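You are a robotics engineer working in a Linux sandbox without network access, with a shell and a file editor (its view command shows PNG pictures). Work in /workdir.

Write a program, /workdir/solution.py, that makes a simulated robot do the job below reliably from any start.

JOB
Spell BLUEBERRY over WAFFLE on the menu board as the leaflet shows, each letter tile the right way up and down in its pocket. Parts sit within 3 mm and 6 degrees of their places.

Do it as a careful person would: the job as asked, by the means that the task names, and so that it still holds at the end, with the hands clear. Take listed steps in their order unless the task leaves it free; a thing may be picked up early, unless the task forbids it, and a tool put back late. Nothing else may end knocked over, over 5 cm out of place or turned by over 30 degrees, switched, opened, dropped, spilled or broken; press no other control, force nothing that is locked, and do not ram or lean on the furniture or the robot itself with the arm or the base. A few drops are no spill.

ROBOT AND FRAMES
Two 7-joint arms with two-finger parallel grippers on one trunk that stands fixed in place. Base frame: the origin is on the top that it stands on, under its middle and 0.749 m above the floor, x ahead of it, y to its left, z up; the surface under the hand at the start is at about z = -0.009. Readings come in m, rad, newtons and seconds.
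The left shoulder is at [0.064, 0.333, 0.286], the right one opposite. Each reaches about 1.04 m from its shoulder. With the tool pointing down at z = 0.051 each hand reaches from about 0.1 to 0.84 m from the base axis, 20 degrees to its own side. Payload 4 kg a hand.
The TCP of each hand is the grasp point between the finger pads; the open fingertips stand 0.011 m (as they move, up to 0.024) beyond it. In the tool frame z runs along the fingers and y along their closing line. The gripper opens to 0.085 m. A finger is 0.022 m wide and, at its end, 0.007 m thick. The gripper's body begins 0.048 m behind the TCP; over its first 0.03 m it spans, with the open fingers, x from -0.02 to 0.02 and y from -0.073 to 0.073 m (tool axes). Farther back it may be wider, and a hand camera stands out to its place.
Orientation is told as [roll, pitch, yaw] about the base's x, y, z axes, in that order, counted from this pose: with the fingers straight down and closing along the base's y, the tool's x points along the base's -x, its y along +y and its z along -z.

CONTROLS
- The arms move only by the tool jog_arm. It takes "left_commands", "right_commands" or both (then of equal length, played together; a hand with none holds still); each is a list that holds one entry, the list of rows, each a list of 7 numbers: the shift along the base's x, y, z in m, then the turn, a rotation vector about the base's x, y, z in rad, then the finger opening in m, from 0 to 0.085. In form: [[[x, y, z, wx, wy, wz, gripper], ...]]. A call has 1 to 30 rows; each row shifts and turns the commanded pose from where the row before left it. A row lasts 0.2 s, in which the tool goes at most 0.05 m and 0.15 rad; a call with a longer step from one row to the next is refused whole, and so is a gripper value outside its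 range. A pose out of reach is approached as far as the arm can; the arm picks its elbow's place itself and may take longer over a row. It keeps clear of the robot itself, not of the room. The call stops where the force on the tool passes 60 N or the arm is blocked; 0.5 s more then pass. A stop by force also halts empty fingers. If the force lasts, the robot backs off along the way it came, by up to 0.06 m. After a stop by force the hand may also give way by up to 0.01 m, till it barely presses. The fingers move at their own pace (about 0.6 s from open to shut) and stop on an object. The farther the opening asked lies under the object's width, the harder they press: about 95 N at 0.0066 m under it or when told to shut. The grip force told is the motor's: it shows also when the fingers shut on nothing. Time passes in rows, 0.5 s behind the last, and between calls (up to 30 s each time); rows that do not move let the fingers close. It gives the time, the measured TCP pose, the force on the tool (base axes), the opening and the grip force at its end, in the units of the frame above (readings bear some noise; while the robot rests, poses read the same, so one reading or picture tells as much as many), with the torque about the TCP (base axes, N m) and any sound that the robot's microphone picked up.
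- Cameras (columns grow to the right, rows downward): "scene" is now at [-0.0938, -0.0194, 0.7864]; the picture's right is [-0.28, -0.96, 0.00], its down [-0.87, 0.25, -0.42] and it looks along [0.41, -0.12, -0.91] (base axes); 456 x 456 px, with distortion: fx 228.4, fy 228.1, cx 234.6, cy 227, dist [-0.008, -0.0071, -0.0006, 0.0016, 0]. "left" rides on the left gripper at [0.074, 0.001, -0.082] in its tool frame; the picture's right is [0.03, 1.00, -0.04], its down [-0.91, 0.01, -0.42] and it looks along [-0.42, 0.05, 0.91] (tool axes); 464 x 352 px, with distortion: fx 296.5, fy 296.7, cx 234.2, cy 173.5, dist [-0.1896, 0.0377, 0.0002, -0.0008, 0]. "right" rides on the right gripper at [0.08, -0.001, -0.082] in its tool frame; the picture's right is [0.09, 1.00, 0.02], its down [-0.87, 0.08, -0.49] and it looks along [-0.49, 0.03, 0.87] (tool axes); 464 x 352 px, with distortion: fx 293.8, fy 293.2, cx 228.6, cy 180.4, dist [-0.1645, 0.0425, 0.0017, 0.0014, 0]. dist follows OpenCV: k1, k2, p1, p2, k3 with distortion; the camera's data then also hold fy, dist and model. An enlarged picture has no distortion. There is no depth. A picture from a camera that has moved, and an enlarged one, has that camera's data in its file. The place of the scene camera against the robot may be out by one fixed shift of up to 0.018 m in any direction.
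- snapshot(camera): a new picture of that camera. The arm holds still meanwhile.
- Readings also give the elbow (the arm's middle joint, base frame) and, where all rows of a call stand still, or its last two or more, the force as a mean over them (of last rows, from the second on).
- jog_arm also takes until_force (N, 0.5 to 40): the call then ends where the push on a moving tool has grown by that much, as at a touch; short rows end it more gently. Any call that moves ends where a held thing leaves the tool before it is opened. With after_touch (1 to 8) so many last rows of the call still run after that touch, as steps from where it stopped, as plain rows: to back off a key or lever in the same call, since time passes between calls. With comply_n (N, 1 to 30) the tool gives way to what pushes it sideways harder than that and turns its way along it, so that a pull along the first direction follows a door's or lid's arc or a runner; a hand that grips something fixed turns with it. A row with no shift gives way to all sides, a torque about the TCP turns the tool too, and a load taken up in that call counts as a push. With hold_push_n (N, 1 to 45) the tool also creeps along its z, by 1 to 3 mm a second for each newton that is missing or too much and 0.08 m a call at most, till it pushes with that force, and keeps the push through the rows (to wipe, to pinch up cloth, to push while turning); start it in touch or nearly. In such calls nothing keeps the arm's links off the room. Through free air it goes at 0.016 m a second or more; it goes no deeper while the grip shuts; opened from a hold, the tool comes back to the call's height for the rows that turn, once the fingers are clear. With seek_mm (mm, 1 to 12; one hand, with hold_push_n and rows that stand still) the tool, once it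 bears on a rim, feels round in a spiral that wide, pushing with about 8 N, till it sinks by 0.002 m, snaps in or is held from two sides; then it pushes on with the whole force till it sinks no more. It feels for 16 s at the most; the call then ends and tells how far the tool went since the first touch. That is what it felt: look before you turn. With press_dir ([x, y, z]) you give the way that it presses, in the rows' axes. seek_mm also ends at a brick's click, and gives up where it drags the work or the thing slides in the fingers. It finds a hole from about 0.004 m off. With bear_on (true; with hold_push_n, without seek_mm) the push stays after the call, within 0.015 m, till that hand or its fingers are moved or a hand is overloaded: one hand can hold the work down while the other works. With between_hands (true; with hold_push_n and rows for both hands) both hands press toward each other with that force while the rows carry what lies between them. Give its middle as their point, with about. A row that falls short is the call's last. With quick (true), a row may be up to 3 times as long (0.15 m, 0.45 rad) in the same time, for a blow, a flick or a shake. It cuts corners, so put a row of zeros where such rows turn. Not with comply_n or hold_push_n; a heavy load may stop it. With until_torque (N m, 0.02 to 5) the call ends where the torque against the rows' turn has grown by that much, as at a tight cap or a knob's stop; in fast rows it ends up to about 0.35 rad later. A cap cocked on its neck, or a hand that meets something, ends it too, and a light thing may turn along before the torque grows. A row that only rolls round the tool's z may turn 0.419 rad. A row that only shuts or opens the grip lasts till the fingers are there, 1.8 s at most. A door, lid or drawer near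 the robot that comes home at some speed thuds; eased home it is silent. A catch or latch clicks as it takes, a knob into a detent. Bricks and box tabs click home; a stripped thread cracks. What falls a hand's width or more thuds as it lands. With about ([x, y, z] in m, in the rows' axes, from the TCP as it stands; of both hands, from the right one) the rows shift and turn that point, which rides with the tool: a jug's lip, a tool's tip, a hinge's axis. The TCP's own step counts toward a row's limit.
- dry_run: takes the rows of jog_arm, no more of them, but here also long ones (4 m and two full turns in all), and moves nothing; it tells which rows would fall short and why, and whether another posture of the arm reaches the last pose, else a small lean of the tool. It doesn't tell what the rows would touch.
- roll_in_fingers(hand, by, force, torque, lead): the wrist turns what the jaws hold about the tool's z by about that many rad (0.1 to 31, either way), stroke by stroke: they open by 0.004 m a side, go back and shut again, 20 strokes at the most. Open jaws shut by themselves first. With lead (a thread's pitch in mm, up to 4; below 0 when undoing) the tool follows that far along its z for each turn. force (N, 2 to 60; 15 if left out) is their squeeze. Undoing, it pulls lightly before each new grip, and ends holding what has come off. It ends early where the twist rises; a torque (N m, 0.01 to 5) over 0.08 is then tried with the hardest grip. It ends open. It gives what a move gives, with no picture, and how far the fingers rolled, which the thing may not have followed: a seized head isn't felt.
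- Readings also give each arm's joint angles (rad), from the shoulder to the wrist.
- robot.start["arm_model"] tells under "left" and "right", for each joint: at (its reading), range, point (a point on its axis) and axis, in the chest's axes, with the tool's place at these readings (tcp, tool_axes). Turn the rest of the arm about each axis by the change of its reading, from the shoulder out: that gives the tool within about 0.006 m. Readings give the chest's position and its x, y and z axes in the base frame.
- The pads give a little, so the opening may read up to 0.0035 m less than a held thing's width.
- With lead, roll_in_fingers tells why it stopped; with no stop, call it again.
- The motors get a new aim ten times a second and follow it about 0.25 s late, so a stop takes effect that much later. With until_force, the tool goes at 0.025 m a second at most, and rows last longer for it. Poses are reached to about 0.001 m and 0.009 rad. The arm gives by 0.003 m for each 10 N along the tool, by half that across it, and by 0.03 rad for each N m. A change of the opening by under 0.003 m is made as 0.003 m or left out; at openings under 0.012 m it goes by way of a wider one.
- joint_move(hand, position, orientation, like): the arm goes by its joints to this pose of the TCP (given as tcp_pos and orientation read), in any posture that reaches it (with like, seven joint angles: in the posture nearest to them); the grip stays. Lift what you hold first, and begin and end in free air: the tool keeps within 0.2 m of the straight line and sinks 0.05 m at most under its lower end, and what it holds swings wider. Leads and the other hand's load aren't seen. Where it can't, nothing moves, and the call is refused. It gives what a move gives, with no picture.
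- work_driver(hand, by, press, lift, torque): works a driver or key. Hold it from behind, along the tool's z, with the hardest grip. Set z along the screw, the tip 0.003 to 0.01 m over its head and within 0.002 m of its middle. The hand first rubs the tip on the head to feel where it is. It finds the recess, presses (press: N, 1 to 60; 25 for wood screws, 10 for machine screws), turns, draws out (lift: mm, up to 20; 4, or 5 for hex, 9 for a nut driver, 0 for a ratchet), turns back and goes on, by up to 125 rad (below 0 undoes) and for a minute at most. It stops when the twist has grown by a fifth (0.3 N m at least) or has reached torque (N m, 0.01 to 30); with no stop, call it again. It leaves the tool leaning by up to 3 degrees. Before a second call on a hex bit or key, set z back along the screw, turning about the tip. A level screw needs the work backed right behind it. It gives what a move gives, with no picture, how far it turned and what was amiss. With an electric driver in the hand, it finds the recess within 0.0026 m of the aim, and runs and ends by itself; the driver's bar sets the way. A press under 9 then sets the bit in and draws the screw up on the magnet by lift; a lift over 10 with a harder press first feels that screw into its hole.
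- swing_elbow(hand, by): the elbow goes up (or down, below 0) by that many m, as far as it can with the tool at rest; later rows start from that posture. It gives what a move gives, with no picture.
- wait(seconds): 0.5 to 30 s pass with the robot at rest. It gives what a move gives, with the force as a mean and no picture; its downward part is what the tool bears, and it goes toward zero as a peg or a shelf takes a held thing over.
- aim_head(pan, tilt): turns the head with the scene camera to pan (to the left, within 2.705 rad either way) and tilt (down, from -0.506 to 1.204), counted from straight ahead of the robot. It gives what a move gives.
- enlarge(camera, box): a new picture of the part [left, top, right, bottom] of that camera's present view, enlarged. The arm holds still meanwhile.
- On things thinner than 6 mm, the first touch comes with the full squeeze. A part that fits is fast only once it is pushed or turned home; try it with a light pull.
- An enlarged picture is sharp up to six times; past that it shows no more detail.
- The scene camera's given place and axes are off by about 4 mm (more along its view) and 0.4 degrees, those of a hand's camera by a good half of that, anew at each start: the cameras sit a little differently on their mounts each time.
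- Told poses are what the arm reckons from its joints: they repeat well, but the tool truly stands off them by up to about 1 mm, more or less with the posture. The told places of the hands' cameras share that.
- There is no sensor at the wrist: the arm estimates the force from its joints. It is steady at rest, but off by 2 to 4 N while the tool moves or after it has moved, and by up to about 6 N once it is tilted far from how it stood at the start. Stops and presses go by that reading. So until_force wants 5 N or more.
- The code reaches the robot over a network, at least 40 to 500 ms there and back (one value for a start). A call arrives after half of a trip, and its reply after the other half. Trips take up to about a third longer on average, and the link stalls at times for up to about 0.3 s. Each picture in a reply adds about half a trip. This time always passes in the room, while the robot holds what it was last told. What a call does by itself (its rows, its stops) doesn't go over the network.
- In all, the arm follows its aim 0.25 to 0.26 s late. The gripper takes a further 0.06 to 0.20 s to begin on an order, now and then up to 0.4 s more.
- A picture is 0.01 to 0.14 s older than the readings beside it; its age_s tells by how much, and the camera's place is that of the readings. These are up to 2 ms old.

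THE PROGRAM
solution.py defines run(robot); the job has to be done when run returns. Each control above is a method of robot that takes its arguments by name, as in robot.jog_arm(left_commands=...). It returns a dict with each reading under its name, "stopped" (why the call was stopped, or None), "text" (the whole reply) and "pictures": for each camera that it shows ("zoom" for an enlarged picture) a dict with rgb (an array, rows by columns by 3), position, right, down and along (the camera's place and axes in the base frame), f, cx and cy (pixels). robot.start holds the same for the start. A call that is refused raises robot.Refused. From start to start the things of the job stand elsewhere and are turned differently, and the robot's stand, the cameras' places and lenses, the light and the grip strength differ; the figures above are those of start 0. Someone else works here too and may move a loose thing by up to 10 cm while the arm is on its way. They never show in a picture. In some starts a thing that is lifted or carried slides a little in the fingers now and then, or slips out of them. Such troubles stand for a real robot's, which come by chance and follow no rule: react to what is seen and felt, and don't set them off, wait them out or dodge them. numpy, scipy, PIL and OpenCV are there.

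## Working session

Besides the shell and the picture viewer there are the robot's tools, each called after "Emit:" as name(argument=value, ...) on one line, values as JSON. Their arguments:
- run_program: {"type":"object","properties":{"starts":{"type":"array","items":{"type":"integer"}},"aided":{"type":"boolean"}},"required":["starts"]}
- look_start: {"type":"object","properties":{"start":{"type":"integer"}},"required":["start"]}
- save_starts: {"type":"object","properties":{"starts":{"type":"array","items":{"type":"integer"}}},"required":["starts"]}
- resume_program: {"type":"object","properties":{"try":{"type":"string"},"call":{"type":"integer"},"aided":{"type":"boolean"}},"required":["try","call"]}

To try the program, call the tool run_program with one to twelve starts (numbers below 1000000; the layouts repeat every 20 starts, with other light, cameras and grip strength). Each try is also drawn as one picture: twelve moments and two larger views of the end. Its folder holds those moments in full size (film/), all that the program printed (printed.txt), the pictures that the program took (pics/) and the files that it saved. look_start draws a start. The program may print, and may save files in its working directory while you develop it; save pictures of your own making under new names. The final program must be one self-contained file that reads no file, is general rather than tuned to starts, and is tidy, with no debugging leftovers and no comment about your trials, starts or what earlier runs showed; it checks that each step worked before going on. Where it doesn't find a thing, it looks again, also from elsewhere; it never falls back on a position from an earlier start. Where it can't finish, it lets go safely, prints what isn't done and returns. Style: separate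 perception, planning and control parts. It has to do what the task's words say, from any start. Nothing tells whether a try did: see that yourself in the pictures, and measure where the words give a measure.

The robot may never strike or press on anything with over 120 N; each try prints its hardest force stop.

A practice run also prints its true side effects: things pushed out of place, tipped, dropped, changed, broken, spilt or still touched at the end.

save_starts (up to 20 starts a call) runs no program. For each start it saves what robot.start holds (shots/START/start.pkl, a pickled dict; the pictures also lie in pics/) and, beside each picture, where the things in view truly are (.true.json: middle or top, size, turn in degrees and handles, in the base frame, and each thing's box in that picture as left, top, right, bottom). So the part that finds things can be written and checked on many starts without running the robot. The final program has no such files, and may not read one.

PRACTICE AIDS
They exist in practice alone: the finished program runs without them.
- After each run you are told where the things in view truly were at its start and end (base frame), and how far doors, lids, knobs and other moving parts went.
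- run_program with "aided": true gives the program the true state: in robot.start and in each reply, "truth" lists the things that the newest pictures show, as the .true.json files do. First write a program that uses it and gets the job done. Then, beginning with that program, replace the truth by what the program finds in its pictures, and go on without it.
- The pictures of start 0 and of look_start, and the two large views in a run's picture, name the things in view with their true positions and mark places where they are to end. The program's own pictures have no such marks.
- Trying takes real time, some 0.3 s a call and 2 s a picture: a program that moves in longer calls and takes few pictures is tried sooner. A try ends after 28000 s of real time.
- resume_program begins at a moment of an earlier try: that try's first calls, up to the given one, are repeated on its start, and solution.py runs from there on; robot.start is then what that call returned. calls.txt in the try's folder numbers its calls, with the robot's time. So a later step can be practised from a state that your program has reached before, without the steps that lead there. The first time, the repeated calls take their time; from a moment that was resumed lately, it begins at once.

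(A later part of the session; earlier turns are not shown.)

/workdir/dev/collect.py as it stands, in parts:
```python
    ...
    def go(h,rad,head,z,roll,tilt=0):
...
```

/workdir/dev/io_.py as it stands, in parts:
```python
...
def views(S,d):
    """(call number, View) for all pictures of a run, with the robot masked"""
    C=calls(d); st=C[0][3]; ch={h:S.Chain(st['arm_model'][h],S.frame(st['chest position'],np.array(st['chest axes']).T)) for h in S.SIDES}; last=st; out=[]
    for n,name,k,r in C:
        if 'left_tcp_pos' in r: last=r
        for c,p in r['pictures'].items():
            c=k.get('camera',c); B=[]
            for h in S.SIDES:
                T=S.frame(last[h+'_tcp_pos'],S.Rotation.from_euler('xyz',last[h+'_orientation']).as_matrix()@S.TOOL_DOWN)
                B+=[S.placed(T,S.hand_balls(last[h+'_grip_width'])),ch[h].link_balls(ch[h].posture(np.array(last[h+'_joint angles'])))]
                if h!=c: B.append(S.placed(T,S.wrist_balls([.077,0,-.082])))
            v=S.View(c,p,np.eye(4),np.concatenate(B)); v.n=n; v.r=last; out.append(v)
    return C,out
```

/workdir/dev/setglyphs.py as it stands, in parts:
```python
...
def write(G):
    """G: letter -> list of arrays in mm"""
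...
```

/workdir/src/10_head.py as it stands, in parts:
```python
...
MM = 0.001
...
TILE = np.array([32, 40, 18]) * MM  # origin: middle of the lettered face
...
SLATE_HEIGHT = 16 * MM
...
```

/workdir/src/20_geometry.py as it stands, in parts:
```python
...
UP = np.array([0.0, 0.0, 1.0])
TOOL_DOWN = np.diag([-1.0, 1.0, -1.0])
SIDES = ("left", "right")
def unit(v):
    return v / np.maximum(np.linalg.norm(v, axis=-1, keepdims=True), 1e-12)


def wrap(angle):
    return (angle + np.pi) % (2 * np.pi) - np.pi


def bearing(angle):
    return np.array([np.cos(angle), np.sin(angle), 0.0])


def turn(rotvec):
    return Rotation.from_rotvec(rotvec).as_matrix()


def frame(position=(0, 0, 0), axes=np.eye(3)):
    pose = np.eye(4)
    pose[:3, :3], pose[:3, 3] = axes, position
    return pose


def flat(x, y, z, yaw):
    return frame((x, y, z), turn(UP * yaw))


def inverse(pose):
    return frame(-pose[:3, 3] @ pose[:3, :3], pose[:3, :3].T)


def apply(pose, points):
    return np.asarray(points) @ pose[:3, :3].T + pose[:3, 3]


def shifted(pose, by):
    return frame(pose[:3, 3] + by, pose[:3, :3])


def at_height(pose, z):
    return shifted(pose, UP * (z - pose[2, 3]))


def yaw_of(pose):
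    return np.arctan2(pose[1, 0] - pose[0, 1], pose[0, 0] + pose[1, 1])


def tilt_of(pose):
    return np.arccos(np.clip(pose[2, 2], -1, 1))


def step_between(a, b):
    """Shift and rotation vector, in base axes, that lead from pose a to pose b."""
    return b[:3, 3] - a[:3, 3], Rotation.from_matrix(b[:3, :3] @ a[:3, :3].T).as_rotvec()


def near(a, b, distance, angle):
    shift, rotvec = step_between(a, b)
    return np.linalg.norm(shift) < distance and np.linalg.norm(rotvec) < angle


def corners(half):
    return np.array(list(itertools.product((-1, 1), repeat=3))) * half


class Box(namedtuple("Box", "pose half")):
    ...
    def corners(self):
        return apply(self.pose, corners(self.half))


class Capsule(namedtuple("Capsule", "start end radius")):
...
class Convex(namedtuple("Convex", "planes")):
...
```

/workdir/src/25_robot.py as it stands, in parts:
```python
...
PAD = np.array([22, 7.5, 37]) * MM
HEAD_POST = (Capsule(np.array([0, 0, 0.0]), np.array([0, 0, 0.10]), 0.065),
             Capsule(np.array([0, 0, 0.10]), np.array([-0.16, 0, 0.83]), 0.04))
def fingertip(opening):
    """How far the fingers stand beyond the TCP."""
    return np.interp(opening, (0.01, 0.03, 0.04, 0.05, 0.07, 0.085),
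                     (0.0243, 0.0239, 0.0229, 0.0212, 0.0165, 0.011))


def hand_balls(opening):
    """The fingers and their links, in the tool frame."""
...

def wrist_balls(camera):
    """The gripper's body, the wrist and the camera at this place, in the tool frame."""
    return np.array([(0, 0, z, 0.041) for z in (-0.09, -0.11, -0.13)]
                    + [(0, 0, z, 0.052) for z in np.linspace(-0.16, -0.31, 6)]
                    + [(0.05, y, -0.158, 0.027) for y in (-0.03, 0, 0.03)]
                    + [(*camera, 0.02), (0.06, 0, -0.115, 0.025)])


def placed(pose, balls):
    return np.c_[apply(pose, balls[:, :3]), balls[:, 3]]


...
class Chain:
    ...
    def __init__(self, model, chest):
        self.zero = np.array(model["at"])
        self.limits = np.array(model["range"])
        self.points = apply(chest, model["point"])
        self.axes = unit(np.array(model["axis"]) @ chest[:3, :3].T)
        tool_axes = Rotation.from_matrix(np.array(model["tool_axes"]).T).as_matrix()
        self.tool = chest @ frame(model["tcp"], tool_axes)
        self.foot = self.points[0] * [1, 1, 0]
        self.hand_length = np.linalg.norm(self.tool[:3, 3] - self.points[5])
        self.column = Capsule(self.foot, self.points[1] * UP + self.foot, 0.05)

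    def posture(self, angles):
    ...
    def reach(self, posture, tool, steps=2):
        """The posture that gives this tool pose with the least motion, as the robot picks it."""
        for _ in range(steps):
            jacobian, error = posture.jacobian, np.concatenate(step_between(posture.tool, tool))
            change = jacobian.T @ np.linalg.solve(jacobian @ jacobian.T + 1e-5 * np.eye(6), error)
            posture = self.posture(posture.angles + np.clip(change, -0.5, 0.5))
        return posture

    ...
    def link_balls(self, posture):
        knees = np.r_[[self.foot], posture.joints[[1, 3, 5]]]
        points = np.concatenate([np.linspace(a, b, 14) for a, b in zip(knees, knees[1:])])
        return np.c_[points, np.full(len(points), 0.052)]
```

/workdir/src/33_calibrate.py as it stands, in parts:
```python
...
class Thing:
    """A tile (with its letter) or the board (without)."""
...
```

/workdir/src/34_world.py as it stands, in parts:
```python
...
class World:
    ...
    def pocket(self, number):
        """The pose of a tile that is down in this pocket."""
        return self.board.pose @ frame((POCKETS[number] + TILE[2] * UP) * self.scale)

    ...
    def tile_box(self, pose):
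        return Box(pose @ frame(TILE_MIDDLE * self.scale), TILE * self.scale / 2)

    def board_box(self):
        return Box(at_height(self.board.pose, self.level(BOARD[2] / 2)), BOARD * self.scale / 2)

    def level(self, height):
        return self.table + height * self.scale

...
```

```bash
cd /workdir && cat > src/40_routes.py <<'E'
# =============================================================================
# Planning: room and routes
# =============================================================================

HIGH = 0.37  # a TCP height at which the hand clears everything on the table


def to_polar(chain, tool):
    """A tool pose as heading and radius of the wrist, height, lean (two numbers) and roll."""
    wrist = apply(tool, -UP * chain.hand_length) - chain.foot
    heading = np.arctan2(wrist[1], wrist[0])
    axes = turn(-UP * heading) @ tool[:3, :3] @ TOOL_DOWN
    lean = unit(np.cross(UP, axes[:, 2])) * tilt_of(axes)
    roll = wrap(yaw_of(turn(-lean) @ axes) - np.pi)
    return np.array([heading, np.hypot(*wrist[:2]), tool[2, 3], lean[0], lean[1], roll])


def from_polar(chain, polar):
    heading, radius, height, lean_x, lean_y, roll = polar
    axes = turn(UP * heading) @ turn((lean_x, lean_y, 0)) @ turn(UP * (roll + np.pi)) @ TOOL_DOWN
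    wrist = chain.foot + radius * bearing(heading)
    return at_height(frame(wrist + axes[:, 2] * chain.hand_length, axes), height)


def row_count(a, b):
    shift, rotvec = step_between(a, b)
    return max(np.linalg.norm(shift) / 0.035, np.linalg.norm(rotvec) / 0.12)


def straight(a, b, step=np.inf):
    """The poses of the rows that lead straight from a to b."""
    shift, rotvec = step_between(a, b)
    count = int(max(row_count(a, b), np.linalg.norm(shift) / step)) + 1
    return [frame(a[:3, 3] + shift * share, turn(rotvec * share) @ a[:3, :3])
            for share in np.arange(1, count + 1) / count]


def curved(chain, stops):
    """The poses of the rows that lead round the arm's foot through these polar stops."""
    poses = []
    for a, b in zip(stops, stops[1:]):
        probes = [from_polar(chain, polar) for polar in np.linspace(a, b, 5)]
        count = int(4 * max(map(row_count, probes, probes[1:])) + 0.999)
        poses += [from_polar(chain, polar) for polar in np.linspace(a, b, count + 1)[1:]]
    return poses


def detours(start, goal):
    """Polar stops from start to goal: the direct way first, then higher and wider ones."""
    for height, radius in itertools.product((0, 0.14, 0.22, HIGH), (None, 0.42, 0.33, 0.54)):
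        vias = np.array([start, goal])
        vias[:, 2] = np.maximum(vias[:, 2], height)
        if radius:
            vias[:, 1], vias[:, 3:5] = radius, 0
        yield [start, *vias, goal]


def strain(chain, tool):
    """How awkward a tool pose is for the arm with its elbow up; infinite if out of reach."""
    line = apply(tool, -UP * chain.hand_length) - chain.points[1]
    span = np.linalg.norm(line)
    if not 0.265 < span < 0.715:
        return np.inf
    upper, lower = np.linalg.norm(np.diff(chain.points[[1, 3, 5]], axis=0), axis=1)
    drop = np.arccos((lower ** 2 + span ** 2 - upper ** 2) / (2 * lower * span))
    forearm = turn(unit(np.cross(UP, line)) * drop) @ line / span
    hinge = np.cross(forearm, tool[:3, 2])
    bend = np.arccos(forearm @ tool[:3, 2])
    twist = abs(np.arctan2(hinge @ tool[:3, 0], -hinge @ tool[:3, 1]))
    backward = -unit(hinge) @ unit(np.cross(UP, line))
    if bend > 1.95 or twist > 3.08:
        return np.inf
    excess = np.array([(0.32 - span) / 0.04, (span - 0.66) / 0.04, (0.4 - bend) / 0.2,
                       (twist - 2.6) / 0.3, (backward + 0.2) / 0.5])
    return np.sum(np.maximum(excess, 0) ** 2)


class Unseen(namedtuple("Unseen", "area table")):
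    """Where tall things may stand: outside the area of the job, the farther the higher."""

    def distance(self, points):
        height = points[..., 2] - self.table
        outside = (points[..., :2] @ self.area[:, :2].T + self.area[:, 2]).max(axis=-1)
        return np.maximum(0.08 + 0.7 * height - outside, height - 0.29)


class Room:
    """The free room of one arm, as the map shows it, with one tile left out."""

    def __init__(self, world, chains, side, without=None):
        self.chain = chains[side]
        self.world = world
        area = ConvexHull(np.array(world.places)[:, :2]).equations if world.places else [[0, 0, 9]]
        self.tall = [(solid, 4 * MM) for chain in chains.values() for solid in chain.stand]
        self.tall += [(solid, 4 * MM) for solid in HEAD_POST]
        self.tall.append((Unseen(np.array(area), world.table), 0))
        if world.leaflet:
            self.tall.append((world.leaflet, 10 * MM + world.doubt))
        self.low = [world.tile_box(tile.pose) for tile in world.tiles if tile is not without]
        self.low.append(Convex(np.array([[0, 0, 1, -world.table]])))
        if world.board:
            self.low.append(world.board_box())

    def holds(self, balls, margin):
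        solids = self.tall + [(solid, margin + self.world.doubt) for solid in self.low]
        return all((solid.distance(balls[:, :3]) - balls[:, 3]).min() > gap for solid, gap in solids)

    def holds_hand(self, tools, opening, margin, load=None):
        """Is the hand clear at all these poses? `load` is the pose of a tile in the tool frame."""
        balls = np.r_[hand_balls(opening), WRIST_BALLS]
        if load is not None:
            balls = np.r_[balls, np.c_[self.world.tile_box(load).corners(), np.zeros(8)]]
        return self.holds(np.concatenate([placed(tool, balls) for tool in tools]), margin)

    def follow(self, posture, tools):
        """The posture in which the arm ends these poses; None if it can't keep to them."""
        others = [solid for solid, _ in self.tall
                  if not any(solid is own for own in self.chain.stand)]
        slack = min(0.08, self.chain.slack(posture.angles) - 0.02)
        for tool in tools:
            before, posture = posture, self.chain.reach(posture, tool)
            links = self.chain.link_balls(posture)[14:]
            if (not near(posture.tool, tool, 1 * MM, 0.01) or self.chain.slack(posture.angles) < slack
                    or np.abs(posture.angles - before.angles).max() > 0.4
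                    or any((solid.distance(links[:, :3]) < links[:, 3]).any() for solid in others)):
                return None
        return posture

    def routes(self, posture, start, goal, opening, load=None, then=()):
        """Clear ways from start to goal after which the arm can also go through the poses `then`.

        Gives the poses of the rows up to the goal, and the posture at the very end.
        """
        if strain(self.chain, goal) == np.inf or not self.holds_hand([goal], opening, 5 * MM, load):
            return
        first, last = to_polar(self.chain, start), to_polar(self.chain, goal)
        rolled = -posture.angles[6] * np.sign(posture.jacobian[3:, 6] @ posture.tool[:3, 2])
        first[5] = rolled + wrap(first[5] - rolled)
        rolls = [last[5]] + [last[5] - 2 * np.pi * np.sign(last[5])] * int(abs(last[5]) > 1.8)
        for ways in zip(*(detours(first, np.r_[last[:5], roll]) for roll in rolls)):
            for stops in ways:
                tools = curved(self.chain, stops) or [goal]
                if self.holds_hand(tools, opening, 5 * MM, load):
                    end = self.follow(posture, tools + list(then))
                    if end:
                        yield tools, end


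E
cat > src/41_moves.py <<'E'
# =============================================================================
# Planning: grips, moves and viewpoints
# =============================================================================

GRIP_DEPTH = 9.5 * MM  # of the fingers' lowest corner under the top of the tile
LEANS = np.radians([0, 12, 24, 35, -12, -24])  # about the closing line; positive lifts the camera

Grip = namedtuple("Grip", "quarter lean tool width")  # `tool` is a pose in the tile's frame
Move = namedtuple("Move", "cost tile side grip target")


def grips(scale, quarters=range(4)):
    """Grips from above. Even quarters close along the letter's height, as the pockets need."""
    for quarter, lean in itertools.product(quarters, LEANS):
        width = TILE[1 - quarter % 2] * scale
        axes = turn((0, lean, 0)) @ TOOL_DOWN
        corner = PAD[0] / 2 * np.sin(lean)
        tip = np.array([-corner, 0, abs(corner) - GRIP_DEPTH * scale])
        tool = flat(0, 0, 0, quarter * np.pi / 2) @ frame(tip - axes[:, 2] * fingertip(width), axes)
        yield Grip(quarter, lean, tool, width)


class Planner:
    """Chooses what to do next from the map and the arms' postures."""

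    def __init__(self, world, chains):
        self.world, self.chains = world, chains
        self.setbacks = Counter()

    def room(self, side, without=None):
        return Room(self.world, self.chains, side, without)

    def hover(self, pose, tool):
        """The tool's pose when it has lifted the tile at `pose` over all other tiles."""
        carried = self.world.level(SLATE_HEIGHT + 2 * TILE[2]) + 12 * MM
        return shifted(tool, UP * max(carried - pose[2, 3], 0.03))

    def opening(self, room, pose, tool, width):
        """The widest opening with which the hand gets down to a tile at `pose`, or None."""
        way = straight(self.hover(pose, tool), tool, 0.02)
        return next((width + 2 * gap * MM for gap in (5, 3.5, 2)
                     if room.holds_hand(way, width + 2 * gap * MM, 1.5 * MM)), None)

    def cost(self, room, pose, grip):
        """How awkward this grip is on a tile at this pose; infinite if it can't be had."""
        tool = pose @ grip.tool
        cost = max(strain(room.chain, tool), strain(room.chain, self.hover(pose, tool)))
        opening = cost < np.inf and self.opening(room, pose, tool, grip.width)
        if not opening:
            return np.inf
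        cramped = 1 - (opening - grip.width) / (10 * MM)
        return cost + 2 * cramped + (1.5 * grip.lean if grip.lean > 0 else -4 * grip.lean)

    def moves(self, tile, targets, choice, active):
        """All moves of a tile to one of the targets with one of these grips, cheapest first."""
        moves = []
        for side in SIDES:
            room = self.room(side, tile)
            for grip in choice:
                pick = (self.cost(room, tile.pose, grip) + 0.2 * (side != active)
                        + sum(self.setbacks[key] for key in self.keys(tile, side, grip)))
                if pick < np.inf:
                    moves += [Move(pick + self.cost(room, target, grip) + extra, tile, side, grip, target)
                              for extra, target in targets]
        return sorted((move for move in moves if move.cost < np.inf), key=lambda move: move.cost)

    @staticmethod
    def keys(tile, side, grip):
        return [(tile.letter, side, grip.quarter, grip.lean)[:length] for length in (2, 3, 4)]

    def avoid(self, move):
        """Make moves like one that went wrong less attractive."""
        for key in self.keys(move.tile, move.side, move.grip):
            self.setbacks[key] += 0.4

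    def works(self, move, posture):
        """Can the arm go through the whole move from this posture?"""
        for pose, load in ((move.tile.pose, None), (move.target, inverse(move.grip.tool))):
            tool = pose @ move.grip.tool
            hover = self.hover(pose, tool)
            routes = self.room(move.side, move.tile).routes(
                posture, posture.tool, hover, move.grip.width + 4 * MM, load,
                straight(hover, tool) + straight(tool, hover))
            _, posture = next(routes, (None, None))
            if posture is None:
                return False
        return True

    def pocket_moves(self, tile, number, active):
        choice = [grip for grip in grips(self.world.scale, (0, 2)) if grip.lean >= 0]
        return self.moves(tile, [(0, self.world.pocket(number))], choice, active)

    def free_spots(self, tile, toward):
        """Places of bare table, apart from each other, between a tile and where it is to go."""
        world = self.world
        room = cv2.distanceTransform(world.bare.astype(np.uint8), cv2.DIST_L2, 5) * PLAN_STEP
        spots = PLAN_GRID[::5, ::5][room[::5, ::5] > 0.04] + world.level(TILE[2]) * UP
        if abs(tile.pose[2, 3] - world.level(TILE[2])) < MM:
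            spots = np.r_[spots, [tile.pose[:3, 3]]]
        others = [world.tile_box(other.pose) for other in world.tiles if other is not tile]
        for solid in others + [world.board_box()]:
            spots = spots[solid.distance(spots) > 0.04]
        kept = []
        for spot in sorted(spots, key=lambda s: np.linalg.norm(2 * s - tile.pose[:3, 3] - toward)):
            if len(kept) < 14 and all(np.linalg.norm(spot - other) > 0.09 for other in kept):
                kept.append(spot)
        return kept

    def relay_moves(self, tile, number, postures, active):
        """Moves to a free spot from which the tile can go to its pocket with a new grip or arm."""
        stand_in, onward = Thing(tile.pose, tile.letter), {}
        self.world.tiles.remove(tile)
        for spot in self.free_spots(tile, self.world.pocket(number)[:3, 3]):
            for yaw in np.arange(6) * np.pi / 3:
                stand_in = Thing(flat(*spot, yaw), tile.letter)
                onward[stand_in] = self.pocket_moves(stand_in, number, active)[:1]
        self.world.tiles.append(tile)
        targets = [(moves[0].cost, thing.pose) for thing, moves in onward.items() if moves]
        return self.moves(tile, targets, list(grips(self.world.scale)), active)

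    def next_move(self, tiles, number, postures, active):
        """The best move that brings one of these tiles into this pocket, or nearer to it."""
        moves = [move for tile in tiles for move in self.pocket_moves(tile, number, active)]
        easy = sorted((move for move in moves if move.cost < 3), key=lambda move: move.cost)
        for move in easy:
            if self.works(move, postures[move.side]):
                return move
        moves = [move for move in moves if move.cost >= 3]
        moves += [move._replace(cost=move.cost + 1.5) for tile in tiles
                  for move in self.relay_moves(tile, number, postures, active)]
        tried = Counter()
        for move in sorted(moves, key=lambda move: move.cost):
            kind = (move.tile, move.side, move.grip.quarter, move.grip.lean)
            tried[kind] += 1
            if tried[kind] <= 3 and self.works(move, postures[move.side]):
                return move
        return None

    def parking(self, side):
        chain = self.chains[side]
        return from_polar(chain, (np.sign(chain.foot[1]) * np.pi / 2, 0.33, HIGH, 0, 0, 0))

    def viewpoint(self, aim, facing, lean, distance):
        """The tool pose whose camera looks at `aim`, with the camera's side turned to `facing`."""
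        axes = turn(UP * (facing + np.pi)) @ turn((0, lean, 0)) @ TOOL_DOWN
        return frame(aim - axes @ (CAMERA_PLACE + distance * CAMERA_AXIS), axes)

    def calibration_views(self, side):
        """For each of several turns and leans of the hand: its viewpoints on tiles, best first."""
        chain = self.chains[side]
        aims = np.array([thing.pose[:3, 3] for thing in self.world.tiles + [self.world.board]])
        company = np.exp(-(np.linalg.norm(aims - aims[:, None], axis=2) / 0.14) ** 2).sum(axis=1)
        for roll, lean, distance in ([(roll, 0, 0.32) for roll in (-2.3, -0.8, 0.8, 2.3)]
                                     + [(roll, 0.4, 0.23) for roll in (2.3, 0.8, -0.8, -2.3)]):
            tools = [self.viewpoint(aim, np.arctan2(*(aim - chain.foot)[1::-1]) + roll, lean, distance)
                     for aim in aims]
            costs = [strain(chain, tool) + ((np.linalg.norm(aim - chain.foot) - 0.48) / 0.12) ** 2
                     for aim, tool in zip(aims, tools)]
            yield [tools[k] for k in np.argsort(costs - company)]


E
python3 - <<'E'
s=open('/workdir/src/25_robot.py').read()
a=s.index('def wrist_balls'); b=s.index('def placed')
s=s[:a]+s[b:]
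s=s.replace('''HEAD_POST =''','''CAMERA_PLACE = np.array([0.078, 0, -0.082])  # in the tool frame, near enough for planning
CAMERA_AXIS = np.array([-0.45, 0, 0.89])
WRIST_BALLS = np.array([(0, 0, z, 0.041) for z in (-0.09, -0.11, -0.13)]
                       + [(0, 0, z, 0.05) for z in np.linspace(-0.16, -0.31, 6)]
                       + [(0.05, y, -0.158, 0.027) for y in (-0.03, 0, 0.03)]
                       + [(*CAMERA_PLACE, 0.022), (0.06, 0, -0.115, 0.025)])
HEAD_POST =''')
s=s.replace('''        self.column = Capsule(self.foot, self.points[1] * UP + self.foot, 0.05)
''','''        self.stand = (Box(frame(self.foot), np.array([0.056, 0.056, 0.008])),
                      Capsule(self.foot - (0.035, 0, 0), self.foot - (0.035, 0, -0.08), 0.042),
                      Capsule(self.foot, self.foot + 0.28 * UP, 0.048),
                      Capsule(self.foot + 0.27 * UP, self.foot + 0.4 * UP, 0.075))
''')
open('/workdir/src/25_robot.py','w').write(s)
s=open('/workdir/dev/io_.py').read()
s=s.replace("S.wrist_balls([.077,0,-.082])","S.WRIST_BALLS")
open('/workdir/dev/io_.py','w').write(s)
E
```

```text
(no output)
```

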